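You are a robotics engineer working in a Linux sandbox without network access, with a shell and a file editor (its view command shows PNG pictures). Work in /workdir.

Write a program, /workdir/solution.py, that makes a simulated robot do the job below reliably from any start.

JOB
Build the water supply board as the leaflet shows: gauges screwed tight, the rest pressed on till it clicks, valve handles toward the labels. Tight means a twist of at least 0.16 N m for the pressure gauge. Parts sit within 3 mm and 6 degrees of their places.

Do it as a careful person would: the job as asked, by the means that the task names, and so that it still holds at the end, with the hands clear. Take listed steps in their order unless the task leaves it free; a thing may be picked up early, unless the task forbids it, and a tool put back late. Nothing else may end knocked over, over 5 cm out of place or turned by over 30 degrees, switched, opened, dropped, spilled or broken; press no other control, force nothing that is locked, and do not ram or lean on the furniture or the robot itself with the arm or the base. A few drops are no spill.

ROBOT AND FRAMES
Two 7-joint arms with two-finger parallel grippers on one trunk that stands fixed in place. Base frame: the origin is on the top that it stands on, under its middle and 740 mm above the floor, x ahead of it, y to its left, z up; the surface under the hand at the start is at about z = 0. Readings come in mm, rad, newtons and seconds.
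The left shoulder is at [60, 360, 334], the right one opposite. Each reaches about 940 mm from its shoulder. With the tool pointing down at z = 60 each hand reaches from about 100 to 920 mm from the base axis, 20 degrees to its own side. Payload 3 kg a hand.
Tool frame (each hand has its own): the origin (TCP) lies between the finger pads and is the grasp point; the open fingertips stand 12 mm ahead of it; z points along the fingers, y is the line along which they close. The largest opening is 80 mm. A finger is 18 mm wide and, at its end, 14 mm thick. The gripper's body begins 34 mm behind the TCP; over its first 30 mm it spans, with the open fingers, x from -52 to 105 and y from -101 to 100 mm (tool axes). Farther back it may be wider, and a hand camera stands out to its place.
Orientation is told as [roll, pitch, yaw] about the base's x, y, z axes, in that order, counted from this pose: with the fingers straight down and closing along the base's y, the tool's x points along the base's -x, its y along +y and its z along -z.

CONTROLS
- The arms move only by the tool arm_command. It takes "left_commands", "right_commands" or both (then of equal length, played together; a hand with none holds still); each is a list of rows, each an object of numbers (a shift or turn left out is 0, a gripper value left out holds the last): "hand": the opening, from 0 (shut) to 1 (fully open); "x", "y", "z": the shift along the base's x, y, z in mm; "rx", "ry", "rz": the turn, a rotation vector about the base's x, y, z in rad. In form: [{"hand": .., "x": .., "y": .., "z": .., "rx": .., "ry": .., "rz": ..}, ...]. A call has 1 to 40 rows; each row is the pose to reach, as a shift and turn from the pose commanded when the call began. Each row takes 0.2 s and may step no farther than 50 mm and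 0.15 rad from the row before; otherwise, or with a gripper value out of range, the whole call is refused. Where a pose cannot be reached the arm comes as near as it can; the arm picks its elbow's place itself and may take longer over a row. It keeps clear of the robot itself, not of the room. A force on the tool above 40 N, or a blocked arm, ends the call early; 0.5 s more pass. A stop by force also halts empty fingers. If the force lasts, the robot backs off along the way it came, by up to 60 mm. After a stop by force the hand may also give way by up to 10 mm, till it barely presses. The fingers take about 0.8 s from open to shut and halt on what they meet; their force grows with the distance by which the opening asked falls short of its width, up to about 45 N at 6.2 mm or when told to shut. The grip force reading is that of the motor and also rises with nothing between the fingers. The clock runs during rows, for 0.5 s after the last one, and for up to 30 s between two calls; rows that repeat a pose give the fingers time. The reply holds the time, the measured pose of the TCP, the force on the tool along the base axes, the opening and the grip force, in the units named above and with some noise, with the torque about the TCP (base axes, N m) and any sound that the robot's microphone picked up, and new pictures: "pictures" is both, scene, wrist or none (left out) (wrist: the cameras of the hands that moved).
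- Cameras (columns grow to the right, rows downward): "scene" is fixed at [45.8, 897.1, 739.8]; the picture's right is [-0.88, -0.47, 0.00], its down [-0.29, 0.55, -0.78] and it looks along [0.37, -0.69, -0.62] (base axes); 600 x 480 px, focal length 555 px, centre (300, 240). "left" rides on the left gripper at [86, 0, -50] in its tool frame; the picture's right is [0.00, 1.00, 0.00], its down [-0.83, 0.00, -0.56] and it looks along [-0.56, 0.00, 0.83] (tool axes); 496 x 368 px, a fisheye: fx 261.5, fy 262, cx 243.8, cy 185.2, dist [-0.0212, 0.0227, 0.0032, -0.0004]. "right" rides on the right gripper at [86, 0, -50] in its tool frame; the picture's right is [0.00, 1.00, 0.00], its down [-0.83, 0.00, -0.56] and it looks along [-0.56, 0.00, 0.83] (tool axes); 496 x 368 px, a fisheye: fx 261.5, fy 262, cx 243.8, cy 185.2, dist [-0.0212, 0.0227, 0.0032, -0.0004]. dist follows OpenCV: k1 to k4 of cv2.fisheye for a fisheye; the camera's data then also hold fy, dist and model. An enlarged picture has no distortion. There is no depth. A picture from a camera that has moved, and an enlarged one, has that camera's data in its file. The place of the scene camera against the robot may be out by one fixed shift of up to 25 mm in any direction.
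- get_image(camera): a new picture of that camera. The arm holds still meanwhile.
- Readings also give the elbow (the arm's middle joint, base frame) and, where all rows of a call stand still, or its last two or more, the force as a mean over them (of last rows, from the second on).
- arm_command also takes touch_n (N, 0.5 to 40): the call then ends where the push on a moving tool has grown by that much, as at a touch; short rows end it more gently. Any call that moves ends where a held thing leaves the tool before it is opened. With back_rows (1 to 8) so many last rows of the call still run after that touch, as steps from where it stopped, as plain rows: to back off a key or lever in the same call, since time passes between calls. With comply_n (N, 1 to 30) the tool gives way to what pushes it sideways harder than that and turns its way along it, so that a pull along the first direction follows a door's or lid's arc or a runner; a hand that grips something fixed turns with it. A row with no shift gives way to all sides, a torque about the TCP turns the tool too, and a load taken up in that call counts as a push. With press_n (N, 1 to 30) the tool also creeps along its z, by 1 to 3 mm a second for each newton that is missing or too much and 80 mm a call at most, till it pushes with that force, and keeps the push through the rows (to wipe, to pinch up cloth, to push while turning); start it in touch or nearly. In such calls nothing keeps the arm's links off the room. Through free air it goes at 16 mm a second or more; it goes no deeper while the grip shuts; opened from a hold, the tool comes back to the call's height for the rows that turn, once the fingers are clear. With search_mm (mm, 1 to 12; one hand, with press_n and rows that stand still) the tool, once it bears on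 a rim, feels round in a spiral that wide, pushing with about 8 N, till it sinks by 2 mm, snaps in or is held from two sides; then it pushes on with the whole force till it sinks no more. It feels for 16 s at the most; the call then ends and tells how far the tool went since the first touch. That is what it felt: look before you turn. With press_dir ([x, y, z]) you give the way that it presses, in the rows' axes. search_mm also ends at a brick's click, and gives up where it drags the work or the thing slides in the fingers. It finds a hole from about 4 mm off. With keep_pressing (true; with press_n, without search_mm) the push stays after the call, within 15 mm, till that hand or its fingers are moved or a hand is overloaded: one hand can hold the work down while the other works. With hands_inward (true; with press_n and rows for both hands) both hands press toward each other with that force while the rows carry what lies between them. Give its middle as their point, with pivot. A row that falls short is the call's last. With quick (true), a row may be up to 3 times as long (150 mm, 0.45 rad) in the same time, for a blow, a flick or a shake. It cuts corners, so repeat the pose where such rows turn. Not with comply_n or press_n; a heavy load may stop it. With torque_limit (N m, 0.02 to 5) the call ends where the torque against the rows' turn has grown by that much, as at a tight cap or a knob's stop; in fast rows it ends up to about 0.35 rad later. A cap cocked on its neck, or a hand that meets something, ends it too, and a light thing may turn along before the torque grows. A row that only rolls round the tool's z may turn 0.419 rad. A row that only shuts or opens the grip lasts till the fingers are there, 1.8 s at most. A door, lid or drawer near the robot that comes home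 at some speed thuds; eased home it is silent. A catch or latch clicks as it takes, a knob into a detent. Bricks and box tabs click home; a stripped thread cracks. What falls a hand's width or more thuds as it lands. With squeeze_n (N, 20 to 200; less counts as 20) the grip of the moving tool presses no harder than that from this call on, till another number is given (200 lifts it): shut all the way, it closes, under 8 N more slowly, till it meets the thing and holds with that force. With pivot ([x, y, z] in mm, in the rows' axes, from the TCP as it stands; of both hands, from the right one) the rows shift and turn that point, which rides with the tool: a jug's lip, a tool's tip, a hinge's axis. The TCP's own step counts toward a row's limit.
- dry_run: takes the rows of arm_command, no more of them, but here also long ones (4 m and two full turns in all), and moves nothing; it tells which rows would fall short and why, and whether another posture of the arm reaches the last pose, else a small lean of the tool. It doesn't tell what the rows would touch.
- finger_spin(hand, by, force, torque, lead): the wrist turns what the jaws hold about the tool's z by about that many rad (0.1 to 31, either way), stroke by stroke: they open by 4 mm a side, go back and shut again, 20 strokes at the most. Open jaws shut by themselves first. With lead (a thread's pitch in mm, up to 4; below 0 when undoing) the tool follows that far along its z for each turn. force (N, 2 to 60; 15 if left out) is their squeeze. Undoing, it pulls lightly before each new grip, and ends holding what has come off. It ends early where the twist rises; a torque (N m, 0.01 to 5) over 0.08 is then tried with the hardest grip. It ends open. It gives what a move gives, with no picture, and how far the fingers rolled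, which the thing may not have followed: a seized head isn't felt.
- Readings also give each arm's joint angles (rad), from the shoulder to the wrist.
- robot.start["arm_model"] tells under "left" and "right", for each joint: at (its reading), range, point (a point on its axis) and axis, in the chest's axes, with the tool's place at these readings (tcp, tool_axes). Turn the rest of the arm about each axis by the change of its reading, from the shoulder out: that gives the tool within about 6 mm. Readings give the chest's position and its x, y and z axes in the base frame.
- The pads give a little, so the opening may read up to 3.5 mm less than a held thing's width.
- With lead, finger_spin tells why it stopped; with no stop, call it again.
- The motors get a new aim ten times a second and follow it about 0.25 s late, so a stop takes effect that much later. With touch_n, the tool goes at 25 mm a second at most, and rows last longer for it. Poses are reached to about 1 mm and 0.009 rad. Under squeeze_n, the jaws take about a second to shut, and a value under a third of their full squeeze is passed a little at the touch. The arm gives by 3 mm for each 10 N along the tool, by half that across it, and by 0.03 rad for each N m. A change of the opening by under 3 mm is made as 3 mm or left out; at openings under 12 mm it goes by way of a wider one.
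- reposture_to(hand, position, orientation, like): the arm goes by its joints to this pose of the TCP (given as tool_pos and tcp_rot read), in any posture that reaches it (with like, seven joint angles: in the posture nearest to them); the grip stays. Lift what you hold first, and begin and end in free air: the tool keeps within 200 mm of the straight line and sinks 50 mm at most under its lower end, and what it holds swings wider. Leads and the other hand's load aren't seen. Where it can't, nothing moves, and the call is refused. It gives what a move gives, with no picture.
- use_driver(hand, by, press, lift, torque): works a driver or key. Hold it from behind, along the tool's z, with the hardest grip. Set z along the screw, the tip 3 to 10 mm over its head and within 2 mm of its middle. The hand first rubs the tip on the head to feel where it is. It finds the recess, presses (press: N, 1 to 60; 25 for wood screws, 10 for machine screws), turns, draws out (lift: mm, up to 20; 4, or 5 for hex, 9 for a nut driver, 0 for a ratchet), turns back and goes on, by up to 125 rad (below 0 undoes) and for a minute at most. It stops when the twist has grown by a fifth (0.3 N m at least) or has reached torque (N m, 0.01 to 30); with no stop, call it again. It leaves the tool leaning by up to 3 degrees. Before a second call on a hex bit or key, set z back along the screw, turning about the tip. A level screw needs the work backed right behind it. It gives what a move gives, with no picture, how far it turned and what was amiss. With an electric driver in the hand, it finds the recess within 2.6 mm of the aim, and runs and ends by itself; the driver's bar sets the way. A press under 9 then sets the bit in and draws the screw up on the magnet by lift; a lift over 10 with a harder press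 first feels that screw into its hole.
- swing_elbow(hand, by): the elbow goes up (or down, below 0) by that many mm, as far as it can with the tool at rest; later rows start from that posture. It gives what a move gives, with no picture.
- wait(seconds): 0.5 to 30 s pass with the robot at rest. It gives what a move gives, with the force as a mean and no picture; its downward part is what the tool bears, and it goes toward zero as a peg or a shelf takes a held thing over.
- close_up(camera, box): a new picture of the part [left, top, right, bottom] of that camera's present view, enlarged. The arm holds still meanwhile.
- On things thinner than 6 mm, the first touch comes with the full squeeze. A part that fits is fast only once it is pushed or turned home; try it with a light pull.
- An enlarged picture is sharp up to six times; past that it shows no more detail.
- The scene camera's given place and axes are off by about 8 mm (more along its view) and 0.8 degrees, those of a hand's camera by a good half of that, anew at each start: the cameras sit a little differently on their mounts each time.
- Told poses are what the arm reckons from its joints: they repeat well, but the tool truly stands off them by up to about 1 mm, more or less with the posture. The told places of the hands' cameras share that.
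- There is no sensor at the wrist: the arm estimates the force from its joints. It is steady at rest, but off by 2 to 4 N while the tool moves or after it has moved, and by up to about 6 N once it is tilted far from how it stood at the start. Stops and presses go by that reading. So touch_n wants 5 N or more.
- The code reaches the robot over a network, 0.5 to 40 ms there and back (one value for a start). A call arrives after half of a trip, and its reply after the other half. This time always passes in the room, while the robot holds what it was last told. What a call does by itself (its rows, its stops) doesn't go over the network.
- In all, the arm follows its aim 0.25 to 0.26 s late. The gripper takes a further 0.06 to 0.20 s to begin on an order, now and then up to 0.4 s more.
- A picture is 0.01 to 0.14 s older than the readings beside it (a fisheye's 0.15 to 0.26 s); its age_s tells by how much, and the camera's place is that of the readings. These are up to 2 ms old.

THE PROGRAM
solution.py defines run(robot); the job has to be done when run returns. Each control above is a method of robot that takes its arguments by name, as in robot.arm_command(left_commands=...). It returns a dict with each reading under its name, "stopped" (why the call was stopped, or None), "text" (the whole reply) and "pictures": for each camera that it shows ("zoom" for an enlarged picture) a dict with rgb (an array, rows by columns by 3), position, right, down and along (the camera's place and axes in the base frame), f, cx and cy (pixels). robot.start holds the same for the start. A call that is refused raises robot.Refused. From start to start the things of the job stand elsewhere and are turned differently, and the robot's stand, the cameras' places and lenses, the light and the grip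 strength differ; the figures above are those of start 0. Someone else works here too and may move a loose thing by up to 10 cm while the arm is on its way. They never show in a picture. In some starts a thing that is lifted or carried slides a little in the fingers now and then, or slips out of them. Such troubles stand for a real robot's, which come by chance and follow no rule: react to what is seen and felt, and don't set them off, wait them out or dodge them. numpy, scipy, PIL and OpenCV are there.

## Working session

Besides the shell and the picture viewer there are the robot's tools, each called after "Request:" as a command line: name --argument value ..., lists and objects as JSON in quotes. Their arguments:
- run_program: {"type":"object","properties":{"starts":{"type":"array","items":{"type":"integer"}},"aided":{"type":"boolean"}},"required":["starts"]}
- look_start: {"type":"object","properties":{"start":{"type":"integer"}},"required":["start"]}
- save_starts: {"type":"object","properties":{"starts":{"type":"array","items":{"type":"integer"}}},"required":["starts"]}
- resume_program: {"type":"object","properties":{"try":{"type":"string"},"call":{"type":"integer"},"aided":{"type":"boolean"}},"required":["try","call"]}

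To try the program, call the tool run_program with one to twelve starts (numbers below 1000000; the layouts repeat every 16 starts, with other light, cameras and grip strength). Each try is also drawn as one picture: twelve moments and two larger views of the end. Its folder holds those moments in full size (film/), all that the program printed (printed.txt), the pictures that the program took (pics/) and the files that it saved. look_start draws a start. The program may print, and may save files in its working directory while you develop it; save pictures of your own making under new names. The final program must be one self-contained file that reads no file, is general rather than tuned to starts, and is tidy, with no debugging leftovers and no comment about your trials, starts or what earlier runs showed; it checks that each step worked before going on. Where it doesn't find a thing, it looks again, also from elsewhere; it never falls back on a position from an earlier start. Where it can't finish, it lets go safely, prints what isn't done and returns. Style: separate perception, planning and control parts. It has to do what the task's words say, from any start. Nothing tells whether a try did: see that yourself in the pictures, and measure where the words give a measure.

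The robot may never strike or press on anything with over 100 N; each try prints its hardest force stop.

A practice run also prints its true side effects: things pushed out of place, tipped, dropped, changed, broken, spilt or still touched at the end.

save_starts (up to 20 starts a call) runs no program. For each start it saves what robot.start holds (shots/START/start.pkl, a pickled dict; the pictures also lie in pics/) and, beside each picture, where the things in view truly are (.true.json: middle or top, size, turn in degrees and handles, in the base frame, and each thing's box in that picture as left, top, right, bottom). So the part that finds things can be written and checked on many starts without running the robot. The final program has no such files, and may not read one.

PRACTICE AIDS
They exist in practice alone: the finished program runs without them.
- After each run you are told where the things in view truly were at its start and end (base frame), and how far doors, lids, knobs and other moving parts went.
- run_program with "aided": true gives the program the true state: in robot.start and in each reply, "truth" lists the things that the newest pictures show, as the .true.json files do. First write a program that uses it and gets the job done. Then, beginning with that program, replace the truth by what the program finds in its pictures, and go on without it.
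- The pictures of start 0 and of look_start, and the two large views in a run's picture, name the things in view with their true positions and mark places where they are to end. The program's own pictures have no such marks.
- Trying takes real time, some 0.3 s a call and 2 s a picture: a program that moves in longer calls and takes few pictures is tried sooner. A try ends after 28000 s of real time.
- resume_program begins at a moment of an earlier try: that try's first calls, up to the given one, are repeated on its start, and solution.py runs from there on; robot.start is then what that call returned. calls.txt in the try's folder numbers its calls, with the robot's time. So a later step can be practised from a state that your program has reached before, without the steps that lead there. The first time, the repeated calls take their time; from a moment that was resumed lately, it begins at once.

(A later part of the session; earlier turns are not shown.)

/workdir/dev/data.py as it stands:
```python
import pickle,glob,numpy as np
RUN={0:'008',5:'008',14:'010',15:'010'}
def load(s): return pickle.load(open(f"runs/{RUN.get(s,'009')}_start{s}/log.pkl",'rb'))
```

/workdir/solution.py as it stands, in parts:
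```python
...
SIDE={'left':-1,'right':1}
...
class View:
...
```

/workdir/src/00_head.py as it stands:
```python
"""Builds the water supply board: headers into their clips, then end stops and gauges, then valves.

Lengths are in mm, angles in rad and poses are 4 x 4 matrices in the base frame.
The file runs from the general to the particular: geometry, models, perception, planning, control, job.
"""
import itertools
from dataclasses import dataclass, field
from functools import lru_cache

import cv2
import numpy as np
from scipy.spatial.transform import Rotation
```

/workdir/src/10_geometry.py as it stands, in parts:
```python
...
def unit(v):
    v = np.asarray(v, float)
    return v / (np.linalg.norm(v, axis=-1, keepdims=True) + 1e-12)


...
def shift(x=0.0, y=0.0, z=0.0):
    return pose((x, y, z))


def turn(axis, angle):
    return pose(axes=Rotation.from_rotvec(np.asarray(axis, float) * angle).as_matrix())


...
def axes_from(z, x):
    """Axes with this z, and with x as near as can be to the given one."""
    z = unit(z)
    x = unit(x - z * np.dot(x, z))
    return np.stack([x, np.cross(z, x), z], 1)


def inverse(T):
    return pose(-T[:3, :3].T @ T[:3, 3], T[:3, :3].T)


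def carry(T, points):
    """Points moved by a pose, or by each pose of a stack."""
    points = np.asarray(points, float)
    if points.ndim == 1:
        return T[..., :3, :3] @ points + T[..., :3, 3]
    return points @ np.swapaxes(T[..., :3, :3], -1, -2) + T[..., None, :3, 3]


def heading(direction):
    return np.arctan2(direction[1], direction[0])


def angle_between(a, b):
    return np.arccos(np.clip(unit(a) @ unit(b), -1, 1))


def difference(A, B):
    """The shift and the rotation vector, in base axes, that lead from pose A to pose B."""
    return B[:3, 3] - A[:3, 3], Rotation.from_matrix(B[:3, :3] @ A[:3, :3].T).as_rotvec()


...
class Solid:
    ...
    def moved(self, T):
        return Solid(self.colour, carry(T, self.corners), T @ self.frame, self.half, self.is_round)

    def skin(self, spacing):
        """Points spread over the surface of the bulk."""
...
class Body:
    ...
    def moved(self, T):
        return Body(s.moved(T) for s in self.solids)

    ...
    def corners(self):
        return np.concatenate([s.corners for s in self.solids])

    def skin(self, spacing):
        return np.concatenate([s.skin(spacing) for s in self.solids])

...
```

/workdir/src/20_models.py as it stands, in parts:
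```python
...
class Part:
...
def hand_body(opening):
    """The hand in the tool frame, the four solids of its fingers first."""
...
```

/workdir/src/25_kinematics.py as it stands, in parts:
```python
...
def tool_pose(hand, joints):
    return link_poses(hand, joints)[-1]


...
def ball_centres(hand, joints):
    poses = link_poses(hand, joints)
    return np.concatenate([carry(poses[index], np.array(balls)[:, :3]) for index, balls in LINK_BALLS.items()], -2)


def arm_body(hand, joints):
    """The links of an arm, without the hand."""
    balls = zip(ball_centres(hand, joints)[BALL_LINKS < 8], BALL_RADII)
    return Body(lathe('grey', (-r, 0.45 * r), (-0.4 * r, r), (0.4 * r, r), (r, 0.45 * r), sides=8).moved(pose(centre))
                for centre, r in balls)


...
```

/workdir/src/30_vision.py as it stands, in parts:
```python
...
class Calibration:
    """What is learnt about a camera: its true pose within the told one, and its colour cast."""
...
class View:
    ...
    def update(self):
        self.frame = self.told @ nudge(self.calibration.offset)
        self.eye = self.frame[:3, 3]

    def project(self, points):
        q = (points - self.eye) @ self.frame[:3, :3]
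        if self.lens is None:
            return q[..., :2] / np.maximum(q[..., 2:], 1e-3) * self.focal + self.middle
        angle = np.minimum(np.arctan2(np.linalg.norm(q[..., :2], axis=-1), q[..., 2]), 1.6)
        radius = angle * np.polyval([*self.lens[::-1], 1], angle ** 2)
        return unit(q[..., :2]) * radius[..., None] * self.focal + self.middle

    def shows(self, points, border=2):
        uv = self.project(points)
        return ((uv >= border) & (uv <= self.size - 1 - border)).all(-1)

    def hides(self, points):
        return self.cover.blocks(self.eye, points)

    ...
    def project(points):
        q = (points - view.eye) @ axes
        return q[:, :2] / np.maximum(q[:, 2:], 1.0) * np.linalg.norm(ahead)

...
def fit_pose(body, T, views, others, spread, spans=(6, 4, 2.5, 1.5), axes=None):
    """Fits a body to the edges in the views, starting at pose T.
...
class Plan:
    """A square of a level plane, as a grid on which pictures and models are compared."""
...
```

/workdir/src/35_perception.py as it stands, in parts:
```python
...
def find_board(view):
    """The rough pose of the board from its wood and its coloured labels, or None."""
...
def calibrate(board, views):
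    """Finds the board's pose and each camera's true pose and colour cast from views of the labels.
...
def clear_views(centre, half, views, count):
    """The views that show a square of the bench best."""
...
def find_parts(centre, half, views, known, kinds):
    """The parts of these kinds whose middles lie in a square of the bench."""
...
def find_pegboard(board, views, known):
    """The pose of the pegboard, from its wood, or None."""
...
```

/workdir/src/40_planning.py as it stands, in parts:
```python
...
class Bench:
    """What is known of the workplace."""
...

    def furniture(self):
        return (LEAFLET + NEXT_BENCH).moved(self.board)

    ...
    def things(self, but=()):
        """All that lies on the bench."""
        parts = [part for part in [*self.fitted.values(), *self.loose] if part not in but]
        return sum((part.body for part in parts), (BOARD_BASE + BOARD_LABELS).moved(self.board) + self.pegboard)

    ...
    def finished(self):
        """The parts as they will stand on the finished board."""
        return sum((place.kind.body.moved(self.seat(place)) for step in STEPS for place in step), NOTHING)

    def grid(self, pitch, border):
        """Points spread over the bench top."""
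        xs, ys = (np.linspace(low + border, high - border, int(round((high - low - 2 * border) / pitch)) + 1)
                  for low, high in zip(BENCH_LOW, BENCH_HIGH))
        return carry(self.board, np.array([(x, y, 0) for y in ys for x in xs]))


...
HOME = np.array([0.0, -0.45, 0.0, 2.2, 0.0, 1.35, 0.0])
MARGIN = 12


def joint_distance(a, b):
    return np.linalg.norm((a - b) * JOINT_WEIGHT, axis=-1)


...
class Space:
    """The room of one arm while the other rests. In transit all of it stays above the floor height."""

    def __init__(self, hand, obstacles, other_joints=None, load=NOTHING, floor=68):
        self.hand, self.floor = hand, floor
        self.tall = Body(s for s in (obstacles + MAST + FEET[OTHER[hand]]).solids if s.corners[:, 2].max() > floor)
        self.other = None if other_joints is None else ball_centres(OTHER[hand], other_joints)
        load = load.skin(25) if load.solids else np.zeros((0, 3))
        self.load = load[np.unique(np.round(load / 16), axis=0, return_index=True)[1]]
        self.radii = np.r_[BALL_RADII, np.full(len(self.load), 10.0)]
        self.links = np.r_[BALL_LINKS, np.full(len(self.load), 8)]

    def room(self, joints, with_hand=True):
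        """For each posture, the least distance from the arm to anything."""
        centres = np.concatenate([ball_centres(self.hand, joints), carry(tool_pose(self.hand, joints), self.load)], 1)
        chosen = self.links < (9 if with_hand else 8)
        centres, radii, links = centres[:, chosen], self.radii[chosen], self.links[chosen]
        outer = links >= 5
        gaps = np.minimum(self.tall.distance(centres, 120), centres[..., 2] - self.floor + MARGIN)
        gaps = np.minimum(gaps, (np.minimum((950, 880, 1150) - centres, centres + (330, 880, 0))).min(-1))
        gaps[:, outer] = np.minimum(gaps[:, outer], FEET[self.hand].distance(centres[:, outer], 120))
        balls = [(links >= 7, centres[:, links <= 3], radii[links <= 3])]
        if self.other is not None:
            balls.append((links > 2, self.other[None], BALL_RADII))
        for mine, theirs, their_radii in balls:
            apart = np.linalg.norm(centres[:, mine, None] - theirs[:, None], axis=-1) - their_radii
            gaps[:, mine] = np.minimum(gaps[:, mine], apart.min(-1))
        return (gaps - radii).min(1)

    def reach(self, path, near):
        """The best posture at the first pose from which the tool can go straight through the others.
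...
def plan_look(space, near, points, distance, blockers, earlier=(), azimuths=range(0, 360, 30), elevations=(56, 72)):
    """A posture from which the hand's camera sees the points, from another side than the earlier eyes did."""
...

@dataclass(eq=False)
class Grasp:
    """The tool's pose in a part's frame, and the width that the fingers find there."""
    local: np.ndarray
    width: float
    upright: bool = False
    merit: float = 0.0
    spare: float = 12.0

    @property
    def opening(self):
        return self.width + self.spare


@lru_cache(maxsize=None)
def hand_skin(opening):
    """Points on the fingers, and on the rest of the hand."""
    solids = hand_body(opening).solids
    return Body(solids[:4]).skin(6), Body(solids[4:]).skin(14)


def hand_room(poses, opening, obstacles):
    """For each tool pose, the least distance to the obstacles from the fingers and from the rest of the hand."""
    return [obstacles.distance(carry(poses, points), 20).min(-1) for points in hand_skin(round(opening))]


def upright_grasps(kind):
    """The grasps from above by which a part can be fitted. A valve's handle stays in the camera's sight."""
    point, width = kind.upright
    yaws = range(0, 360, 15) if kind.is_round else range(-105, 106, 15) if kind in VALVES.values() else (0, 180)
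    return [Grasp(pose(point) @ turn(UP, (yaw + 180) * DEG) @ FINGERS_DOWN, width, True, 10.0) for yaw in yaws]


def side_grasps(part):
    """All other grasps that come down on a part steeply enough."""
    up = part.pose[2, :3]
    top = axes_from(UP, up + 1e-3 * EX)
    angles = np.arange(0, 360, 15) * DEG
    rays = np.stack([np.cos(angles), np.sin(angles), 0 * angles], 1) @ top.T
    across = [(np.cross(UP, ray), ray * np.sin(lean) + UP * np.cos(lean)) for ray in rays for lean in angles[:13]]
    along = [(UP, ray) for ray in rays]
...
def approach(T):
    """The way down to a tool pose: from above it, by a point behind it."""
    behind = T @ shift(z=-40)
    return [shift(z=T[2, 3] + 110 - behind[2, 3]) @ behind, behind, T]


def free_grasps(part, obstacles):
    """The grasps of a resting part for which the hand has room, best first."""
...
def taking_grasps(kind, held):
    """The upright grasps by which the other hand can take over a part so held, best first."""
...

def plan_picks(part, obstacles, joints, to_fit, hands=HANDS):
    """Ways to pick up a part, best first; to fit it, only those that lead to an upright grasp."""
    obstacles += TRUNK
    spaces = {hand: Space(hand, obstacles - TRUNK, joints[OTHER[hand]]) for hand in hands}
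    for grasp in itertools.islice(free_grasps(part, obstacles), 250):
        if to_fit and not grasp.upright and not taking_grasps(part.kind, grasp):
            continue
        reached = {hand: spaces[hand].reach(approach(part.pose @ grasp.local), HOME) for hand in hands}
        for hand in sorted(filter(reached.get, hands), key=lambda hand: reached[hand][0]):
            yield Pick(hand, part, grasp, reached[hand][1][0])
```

```bash
cd /workdir; python - <<'E'
s=open('src/00_head.py').read()
s=s.replace("from dataclasses import dataclass, field","from dataclasses import dataclass, field, replace").replace("from scipy.spatial","from scipy.sparse.csgraph import dijkstra\nfrom scipy.spatial")
open('src/00_head.py','w').write(s)
s=open('src/40_planning.py').read()
s=s.replace('''    obstacles += TRUNK
    spaces = {hand: Space(hand, obstacles - TRUNK, joints[OTHER[hand]]) for hand in hands}
    for grasp in itertools.islice(free_grasps(part, obstacles), 250):''','''    spaces = {hand: Space(hand, obstacles, PARKED[OTHER[hand]]) for hand in hands}
    for grasp in itertools.islice(free_grasps(part, obstacles + TRUNK), 250):''').replace("def plan_picks(part, obstacles, joints, to_fit","def plan_picks(part, obstacles, to_fit")
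s=s.replace("MARGIN = 12\n","PARKED = {hand: np.array([0.85, -0.3, 0.0, 2.15, 0.0, 1.29, 0.0]) for hand in HANDS}\nMARGIN = 12\n")
s+='''

@dataclass
class Hold:
    """A part in a hand: how it is held, and an orientation in which it can be put down."""
    kind: Kind
    grasp: Grasp
    attitude: np.ndarray

    def part(self, tool):
        return Part(self.kind, tool @ inverse(self.grasp.local))


@dataclass
class Meeting:
    giving_posture: np.ndarray
    taking_posture: np.ndarray
    grasp: Grasp


STAND_OFF = shift(z=-70)


def plan_meetings(bench, giver, hold, near):
    """Ways for the hands to meet over the bench, so that the other takes the part upright; best first."""
    taker, obstacles = OTHER[giver], bench.obstacles()
    spots = bench.grid(90, 130)
    over_board = BOARD_BASE.moved(bench.board).distance(spots) < 40
    faults = np.abs(spots - (380, 0, 0)) @ (1 / 250, 1 / 300, 0) + 1.2 * over_board
    faults += 10 * ((bench.furniture() + TRUNK).distance(spots, 150) < 130)
    options = []
    for (rank, grasp), k, yaw, tip, height in itertools.product(
            enumerate(taking_grasps(hold.kind, hold.grasp)[:6]), np.argsort(faults)[:8],
            (0, 30, -30, 60, -60), (0, 25, -25), (175, 260)):
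        fault = faults[k] + 0.1 * rank + abs(yaw) / 90 + abs(tip) / 60 + height / 120
        options.append((fault, grasp, pose(spots[k] + height * UP) @ turn(UP, yaw * DEG) @ turn(EX, tip * DEG)))
    options.sort(key=lambda option: option[0])
    spaces = {hand: Space(hand, obstacles, PARKED[OTHER[hand]]) for hand in HANDS}
    for batch in range(0, min(len(options), 1200), 60):
        found = []
        for fault, grasp, spot in options[batch:batch + 60]:
            a, b = hold.grasp.local[:3, 2], grasp.local[:3, 2]
            between = pose(grasp.local[:3, 3], axes_from(a + b + 0.01 * hold.grasp.local[:3, 0], a - b))
            T = spot @ pose(axes=axes_from(-UP, -SIDE[giver] * EY)) @ inverse(between)
            giving = spaces[giver].reach([T @ hold.grasp.local, T @ hold.grasp.local @ STAND_OFF], near)
            if giving:
                space = spaces[taker].beside(giving[1][0])
                taking = space.reach([T @ grasp.local @ STAND_OFF, T @ grasp.local], HOME)
                if taking:
                    found.append((fault + giving[0] + taking[0], Meeting(giving[1][0], taking[1][0], grasp)))
        yield from (meeting for _, meeting in sorted(found, key=lambda entry: entry[0])[:3])


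def plan_seatings(bench, space, hold, place, near):
    """Ways to bring a held part down on its place, best first, as (posture above it, the part's pose)."""
    obstacles, found = bench.obstacles(), []
    for yaw in range(0, 360, 30) if hold.kind.is_round else (0,):
        seat = bench.seat(place) @ turn(UP, yaw * DEG)
        T = seat @ hold.grasp.local
        if min(hand_room(T, hold.grasp.opening, obstacles)) > 1.5:
            reached = space.reach([shift(z=110) @ T, shift(z=40) @ T, T], near)
            if reached:
                found.append((reached[0], reached[1][0], seat))
    return [entry[1:] for entry in sorted(found, key=lambda entry: entry[0])]


def plan_put_downs(bench, space, hold, tool):
    """Ways to lay a held part on a free spot of the bench, best first, as (posture above it, the part's pose)."""
    spots, obstacles = bench.grid(45, 70), bench.obstacles() + TRUNK
    around = bench.things() + bench.finished() + bench.furniture() + TRUNK
    room = np.minimum(around.distance(spots + 12 * UP, 200) - 0.6 * hold.kind.radius, 85)
    order = np.argsort(np.linalg.norm(spots - tool[:3, 3], axis=1) / 25 - room)
    for spot in spots[order[:40]]:
        found = []
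        for yaw in range(0, 360, 30):
            T = turn(UP, yaw * DEG) @ pose(axes=hold.attitude) @ pose(-hold.kind.middle)
            T = pose(spot - carry(T, hold.kind.body.corners())[:, 2].min() * UP) @ T
            at = T @ hold.grasp.local
            clear = around.distance(carry(T, hold.kind.body.skin(12))).min() > 10
            if clear and hand_room(at, hold.grasp.opening, obstacles)[1] > 5:
                reached = space.reach(approach(at), HOME)
                if reached:
                    found.append((reached[0], reached[1][0], T))
        if found:
            yield min(found, key=lambda entry: entry[0])[1:]
'''
s=s.replace('''    def room(self, joints, with_hand''','''    def beside(self, other_joints):
        space = copy.copy(self)
        space.other = ball_centres(OTHER[self.hand], other_joints)
        return space

    def room(self, joints, with_hand''')
s=s.replace("def __init__(self, hand, obstacles, other_joints=None,","def __init__(self, hand, obstacles, other_joints,").replace("self.other = None if other_joints is None else ball_centres","self.other = ball_centres")
s=s.replace('''        balls = [(links >= 7, centres[:, links <= 3], radii[links <= 3])]
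        if self.other is not None:
            balls.append((links > 2, self.other[None], BALL_RADII))
        for mine, theirs, their_radii in balls:
''','''        for mine, theirs, their_radii in ((links >= 7, centres[:, links <= 3], radii[links <= 3]),
                                          (links > 2, self.other[None], BALL_RADII)):
''')
open('src/40_planning.py','w').write(s)
s=open('src/00_head.py').read().replace("import itertools","import copy\nimport itertools"); open('src/00_head.py','w').write(s)
s=open('src/35_perception.py').read()
s+='''

def fit_held(part, tool, views, others):
    """The pose of a held part, which lies centred between the pads, and how well the views agree."""
    closing = tool[:3, 1]
    axes = np.roll(axes_from(closing, part.pose[:3, 2] + 0.01 * tool[:3, 2]), -1, axis=1)
    spin = 0.001 if part.kind.is_round else 0.2
    fits = [fit_pose(part.kind.body, part.pose, views, others, (4, 1.5, 5, 0.002, swing, spin), spans, axes)
            for swing, spans in ((0.002, (7, 5, 3, 2, 1.2)), (0.2, (12, 8, 5, 3, 2, 1.2)))]
    return fits[1] if fits[1][1] > fits[0][1] + 0.05 else fits[0]
'''
open('src/35_perception.py','w').write(s)
E
cat > src/50_control.py <<'E'


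# ======================================================================================================
# Control
# ======================================================================================================

class Setback(Exception):
    """A step didn't go as planned. where is the spot that needs another look, if there is one."""

    def __init__(self, message, where=None):
        super().__init__(message)
        self.where = where


class Rig:
    """The robot and its latest readings."""

    def __init__(self, robot):
        self.robot, self.readings = robot, dict(robot.start)
        self.arms = {hand: Arm(self, hand) for hand in HANDS}

    def call(self, control, **arguments):
        try:
            reply = getattr(self.robot, control)(**arguments)
        except self.robot.Refused as refusal:
            raise Setback(f'{control} was refused: {refusal}') from refusal
        self.readings.update(reply)
        return reply

    def body(self):
        return sum((arm_body(arm.hand, arm.joints) + hand_body(arm.opening).moved(arm.pose)
                    for arm in self.arms.values()), TRUNK)


def clicked(reply):
    return any(sound in str(reply.get('heard')) for sound in ('snap', 'click'))


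class Arm:
    """One arm with its hand and camera."""

    def __init__(self, rig, hand):
        self.rig, self.hand, self.hold = rig, hand, None
        self.calibration, self.chance = Calibration(), np.random.default_rng(0)
        self.lens = View(rig.call('get_image', camera=hand)['pictures'][hand], self.calibration)

    def reading(self, name):
        return np.array(self.rig.readings[f'{self.hand}_{name}'], float)

    @property
    def pose(self):
        return pose(self.reading('tool_pos'), Rotation.from_euler('xyz', self.reading('tcp_rot')).as_matrix()) @ FINGERS_DOWN

    @property
    def joints(self):
        return self.reading('joint angles')

    @property
    def opening(self):
        return float(self.reading('grip_width'))

    @property
    def part(self):
        return self.hold.part(self.pose)

    def picture(self, scenery=NOTHING):
        reply = self.rig.call('get_image', camera=self.hand)
        return View(reply['pictures'][self.hand], self.calibration, self.rig.body() + scenery)

    def close_up(self, centre, half, scenery=NOTHING):
        """An enlarged picture of all within half of a point."""
        self.lens.told = self.pose @ CAMERA_MOUNT
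        self.lens.update()
        middle = self.lens.project(centre).clip(20, self.lens.size - 20)
        radius = self.lens.focal[0] * np.arctan(half / np.linalg.norm(centre - self.lens.eye))
        box = np.r_[(middle - radius).clip(0, None), np.minimum(middle + radius, self.lens.size)]
        reply = self.rig.call('close_up', camera=self.hand, box=[int(round(edge)) for edge in box])
        return View(reply['pictures']['zoom'], self.calibration, self.rig.body() + scenery)

    def check_hold(self):
        if self.hold and self.opening < self.hold.grasp.width - 4:
            lost, self.hold = self.part, None
            raise Setback(f'the {lost.kind.name} slipped out of the {self.hand} hand', lost.centre)

    def command(self, rows, **options):
        reply = self.rig.call('arm_command', **{f'{self.hand}_commands': rows}, **options)
        self.check_hold()
        return reply

    def rows(self, path, step):
        """Rows that lead the tool straight through the poses, at most step apart."""
        start, rows = self.pose, []
        for a, b in zip([start, *path], path):
            move, rotation = difference(a, b)
            count = int(max(np.linalg.norm(move) / step, np.linalg.norm(rotation) / 0.1)) + 1
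            for share in np.arange(1, count + 1) / count:
                T = pose(share * move + a[:3, 3]) @ turn(rotation, share) @ pose(axes=a[:3, :3])
                rows.append(dict(zip(('x', 'y', 'z', 'rx', 'ry', 'rz'), map(float, np.concatenate(difference(start, T))))))
        return rows

    def can_follow(self, path):
        reply = self.rig.call('dry_run', **{f'{self.hand}_commands': self.rows(path, 40)})
        return not any('fall short' in key for key in reply)

    def short_of(self, T):
        return np.linalg.norm(T[:3, 3] - self.pose[:3, 3])

    def move(self, *path, step=30):
        """Goes straight through the poses in free air."""
        for _ in range(3):
            if self.command(self.rows(path, step))['stopped']:
                break
            if self.short_of(path[-1]) < 1.5:
                return
            path = path[-1:]
        if self.short_of(path[-1]) > 8:
            raise Setback(f'the {self.hand} hand was held up', self.pose[:3, 3])

    def feel(self, T, force=8):
        """Goes slowly toward a pose, till it touches something. Returns how far it stopped short."""
        self.command(self.rows([T], max(4.0, self.short_of(T) / 36)), touch_n=force)
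        return self.short_of(T)

    def travel(self, space, goal):
        """Goes by its joints to a posture. Returns whether it got there."""
        for attempt in range(4):
            route = space.route(self.joints, goal, self.chance, direct=attempt == 0)
            if route is None:
                return False
            if all(self.swing(posture) for posture in route):
                return True
        return False

    def swing(self, goal):
        start = self.joints
        count = int(np.abs(goal - start).max() / 0.8) + 1
        for posture in np.linspace(start, goal, count + 1)[1:]:
            T = tool_pose(self.hand, posture)
            angles = Rotation.from_matrix((T @ FINGERS_DOWN)[:3, :3]).as_euler('xyz')
            try:
                reply = self.rig.call('reposture_to', hand=self.hand, position=T[:3, 3].tolist(),
                                      orientation=angles.tolist(), like=posture.tolist())
            except Setback:
                return False
            self.check_hold()
            if reply['stopped'] and self.short_of(T) > 10:
                raise Setback(f'the {self.hand} arm was stopped: {reply["stopped"]}', self.pose[:3, 3])
        return True

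    def open(self, opening):
        self.hold = None
        if abs(opening - self.opening) > 1.5:
            self.command([{'hand': min(opening / 80, 1.0)}])

    def shut(self):
        """Shuts the fingers with their whole force. Returns the width that they found."""
        self.command([{'hand': 0.0}] * 2)
        return self.opening

    def press(self, force, seconds, **options):
        """Presses straight down, then eases off. Returns whether something clicked, and the tool's lowest height."""
        reply = self.command([{'z': 0.0}] * int(seconds / 0.2), press_n=force, press_dir=[0, 0, -1], **options)
        lowest = self.pose[2, 3]
        self.ease()
        return clicked(reply), lowest

    def shove(self, depth):
        """A short, sharp push down, for what takes more than a steady press may give."""
        replies = [self.command([{'z': 0.0}] * 5, press_n=25, press_dir=[0, 0, -1]),
                   self.command([{'z': -depth}, {'z': -depth}, {'z': 6.0}])]
        self.ease()
        return any(map(clicked, replies))

    def ease(self):
        """Takes the push off what the tool bears on."""
        for _ in range(3):
            push = self.reading('force')[2]
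            if push < 6:
                return
            self.command([{'z': 0.3 * (push - 2)}])
E
cat > src/60_job.py <<'E'


# ======================================================================================================
# The job
# ======================================================================================================

class Crew:
    """The two arms at the bench: one works while the other keeps out of the way."""

    def __init__(self, robot):
        self.rig = Rig(robot)
        self.arms, self.bench = self.rig.arms, None

    def space(self, arm):
        other = self.arms[OTHER[arm.hand]]
        load = arm.hold.part(np.eye(4)).body if arm.hold else NOTHING
        if self.bench is None:
            return Space(arm.hand, NOTHING, other.joints, load, floor=360)
        obstacles = self.bench.obstacles() + (other.part.body if other.hold else NOTHING)
        return Space(arm.hand, obstacles, other.joints, load)

    def travel(self, arm, posture):
        return arm.travel(self.space(arm), posture)

    def park(self, arm):
        if joint_distance(arm.joints, PARKED[arm.hand]) > 0.2 and not self.travel(arm, PARKED[arm.hand]):
            raise Setback(f'the {arm.hand} arm found no way to its rest')

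    def use(self, hand):
        self.park(self.arms[OTHER[hand]])
        return self.arms[hand]


class Scout:
    """Looks about, and keeps what is known of the bench up to date."""

    def __init__(self, crew):
        self.crew = crew

    @property
    def bench(self):
        return self.crew.bench

    def scenery(self):
        return self.bench.furniture() if self.bench else NOTHING

    def aim(self, arm, points, distance, earlier=(), blockers=NOTHING, **limits):
        """Brings the arm's camera to where it sees the points. Returns whether it could."""
        other = self.crew.arms[OTHER[arm.hand]]
        blockers += self.scenery() + TRUNK + arm_body(other.hand, other.joints)
        posture = plan_look(self.crew.space(arm), arm.joints, points, distance, blockers,
                            [view.eye for view in earlier], **limits)
        arm.open(80)
        return posture is not None and self.crew.travel(arm, posture)

    def get_bearings(self):
        """Finds the board, and learns from its labels how the cameras really sit."""
        for arm in self.crew.arms.values():
            arm.move(shift(z=max(0.0, 430 - arm.pose[2, 3])) @ arm.pose)
        for hand, (x, y) in itertools.product(HANDS, ((330, 0), (400, 200), (400, -200))):
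            arm = self.crew.use(hand)
            if not self.aim(arm, np.array([(x, y, 0.0)]), 530, elevations=(72, 86)):
                continue
            board = find_board(arm.picture())
            if board is None:
                continue
            self.crew.bench = Bench(board)
            views = [view for hand in HANDS for view in self.view_labels(self.crew.use(hand))]
            self.bench.board, scores = calibrate(board, views)
            if np.median(scores) > 0.6:
                return
            self.crew.bench = None
        raise Setback('the board was not found')

    def view_labels(self, arm):
        side, views = SIDE[arm.hand], []
        for y, distance, azimuth in ((0, 400, 180), (110, 210, 180), (-100, 210, 180), (-100, 210, 270),
                                     (0, 400, 270), (110, 210, 90), (0, 380, 90), (0, 210, 30)):
            centre = carry(self.bench.board, (-40, side * y, BOARD_TOP))
            if self.aim(arm, centre[None], distance, azimuths=[side * azimuth + k for k in (0, -20, 20)]):
                views.append(arm.close_up(centre, 0.62 * distance))
        return views

    def survey(self, around=None):
        """Looks over the bench, or over all near a point, square by square and from two sides."""
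        bench = self.bench
        centres = [centre + BOARD_TOP * UP for centre in bench.grid(210, 105)
                   if around is None or np.abs(centre - around)[:2].max() < 250]
        tiles = [Tile(centre, 105, bench.furniture() + TRUNK) for centre in centres]
        wide = []
        for hand in HANDS:
            for tile in sorted(tiles, key=lambda tile: -SIDE[hand] * tile.centre[1]):
                for _ in range(3 if SIDE[hand] * tile.centre[1] > -60 else 0):
                    if tile.is_seen() or not self.aim(self.crew.use(hand), tile.unseen(), 420, tile.views,
                                                      elevations=(62, 78)):
                        break
                    arm = self.crew.arms[hand]
                    wide.append(arm.picture(self.scenery()))
                    for other in tiles:
                        if other is tile or other.gains_by(wide[-1]):
                            other.add(arm.close_up(other.centre, 165, self.scenery()))
        bench.loose = [part for part in bench.loose if not any(tile.holds(part.centre) for tile in tiles)]
        self.wide, self.tiles = wide, tiles
        self.interpret(wide, tiles, around)

    def interpret(self, wide, tiles, around):
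        bench = self.bench
        if around is None:
            found = find_pegboard(bench.board, wide, BOARD_BASE.moved(bench.board) + bench.furniture())
            bench.pegboard = NOTHING if found is None else PEGBOARD.moved(found)
        for tile in tiles:
            kinds = [kind for kind in HEADERS.values() if bench.missing(kind)]
            views = clear_views(tile.centre, 200, wide, 3)
            if kinds and views:
                bench.loose += find_parts(tile.centre, tile.half, views, bench.things(), kinds)
        for tile in tiles:
            if tile.views:
                bench.loose += find_parts(tile.centre, tile.half, tile.views[:4], bench.things(), FITTINGS)
E
python - <<'E'
s=open('/workdir/src/35_perception.py').read()
s+='''

class Tile:
    """A square of the bench and the enlarged pictures taken of it."""

    def __init__(self, centre, half, furniture):
        self.centre, self.half, self.views = centre, half, []
        points = Plan(centre, half - 10, (half - 10) / 2.999).points.reshape(-1, 3)
        self.points = points[furniture.distance(points) > 12]
        self.times_seen = np.zeros(len(self.points))

    def holds(self, point):
        return np.abs(point - self.centre)[:2].max() < self.half

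    def unseen(self):
        return self.points[self.times_seen < 2]

    def is_seen(self):
        return len(self.unseen()) <= 2

    def gains_by(self, view):
        """Whether an enlargement of this view would add much."""
        sight, points = view.eye - self.centre, self.unseen()
        if self.is_seen() or unit(sight)[2] < np.sin(52 * DEG) or not view.shows(self.centre, 70):
            return False
        return (all(angle_between(sight, other.eye - self.centre) > 22 * DEG for other in self.views)
                and np.mean(view.shows(points) & ~view.hides(points)) > 0.8)

    def add(self, view):
        self.views.append(view)
        self.times_seen += view.shows(self.points) & ~view.hides(self.points)
'''
open('/workdir/src/35_perception.py','w').write(s)
s=open('/workdir/src/40_planning.py').read()
s=s.replace('''    def furniture(self):''','''    def missing(self, kind):
        """How many parts of a kind are still needed and not yet found."""
        needed = sum(place.kind is kind and place not in self.fitted for step in STEPS for place in step)
        return max(0, needed - sum(part.kind is kind for part in self.loose))

    def furniture(self):''')
open('/workdir/src/40_planning.py','w').write(s)
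E
cat > dev/hooks.py <<'E'


# ---- development hooks ----
import pickle as _pk, time as _tm
np.set_printoptions(precision=1,suppress=True,linewidth=200)
_LOG=[]; _T0=_tm.time(); _TRUTH={}
_call=Rig.call
def _logged(self,control,**a):
    try: r=_call(self,control,**a)
    except Setback as e:
        print('   [refused]',str(e)[:230]); raise
    if control in('get_image','close_up'):
        pic=list(r['pictures'].values())[0]
        _LOG.append(dict(pic=pic,cam=a['camera'],tag=control,state={k:v for k,v in self.readings.items() if k.startswith(('left_','right_'))},truth=r.get('truth')))
        pic['index']=len(_LOG)-1
    else:
        odd=[f'{k}: {str(v)[:150]}' for k,v in r.items() if 'short' in k or 'reach' in k or k=='heard' or (k=='stopped' and v and 'touch' not in v)]
        if odd: print('   [%s]'%control,*odd)
    return r
Rig.call=_logged
_vinit=View.__init__
def _vi(self,picture,*a,**k):
    _vinit(self,picture,*a,**k); self.index=picture.get('index')
View.__init__=_vi
def _say(*a): print('%5.0f'%(_tm.time()-_T0),*a,flush=True)
E
cat > dev/r1.py <<'E'
def run(robot):
    crew=Crew(robot); sc=Scout(crew); sc.get_bearings(); n=len(_LOG)
    _say(crew.bench.board[:3,3],round(heading(crew.bench.board[:3,0])/DEG,2),[a.calibration.offset*[1,1,1,57.3,57.3,57.3] for a in crew.arms.values()],n)
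    sc.interpret=lambda *a:None
    sc.survey()
    _say(len(sc.wide),len(_LOG)-n-len(sc.wide),[len(t.unseen()) for t in sc.tiles],crew.rig.readings['time_s'])
    _pk.dump(dict(log=_LOG,n=n,board=crew.bench.board,cal={h:(a.calibration.offset,a.calibration.cast) for h,a in crew.arms.items()},wide=[v.index for v in sc.wide],tiles=[(t.centre,[v.index for v in t.views]) for t in sc.tiles]),open('log.pkl','wb'))
E
cat src/*.py dev/hooks.py dev/r1.py > solution.py
python -c "
exec(open('dev/lib.py').read())
for h in HANDS: print(tool_pose(h,PARKED[h]), tool_pose(h,HOME)[:3,3], Space(h,NOTHING,PARKED[OTHER[h]],floor=360).room(np.array([PARKED[h],HOME])))"
```

```text
[[ -0.66   0.75   0.   367.31]
 [  0.75   0.66  -0.    10.18]
 [ -0.    -0.    -1.   426.59]
 [  0.     0.     0.     1.  ]] [485.94 360.   463.7 ] [-95.17 -79.  ]
[[ -0.66  -0.75   0.   367.31]
 [ -0.75   0.66   0.   -10.18]
 [ -0.    -0.    -1.   426.59]
 [  0.     0.     0.     1.  ]] [ 485.94 -360.    463.7 ] [-95.17 -79.  ]
```

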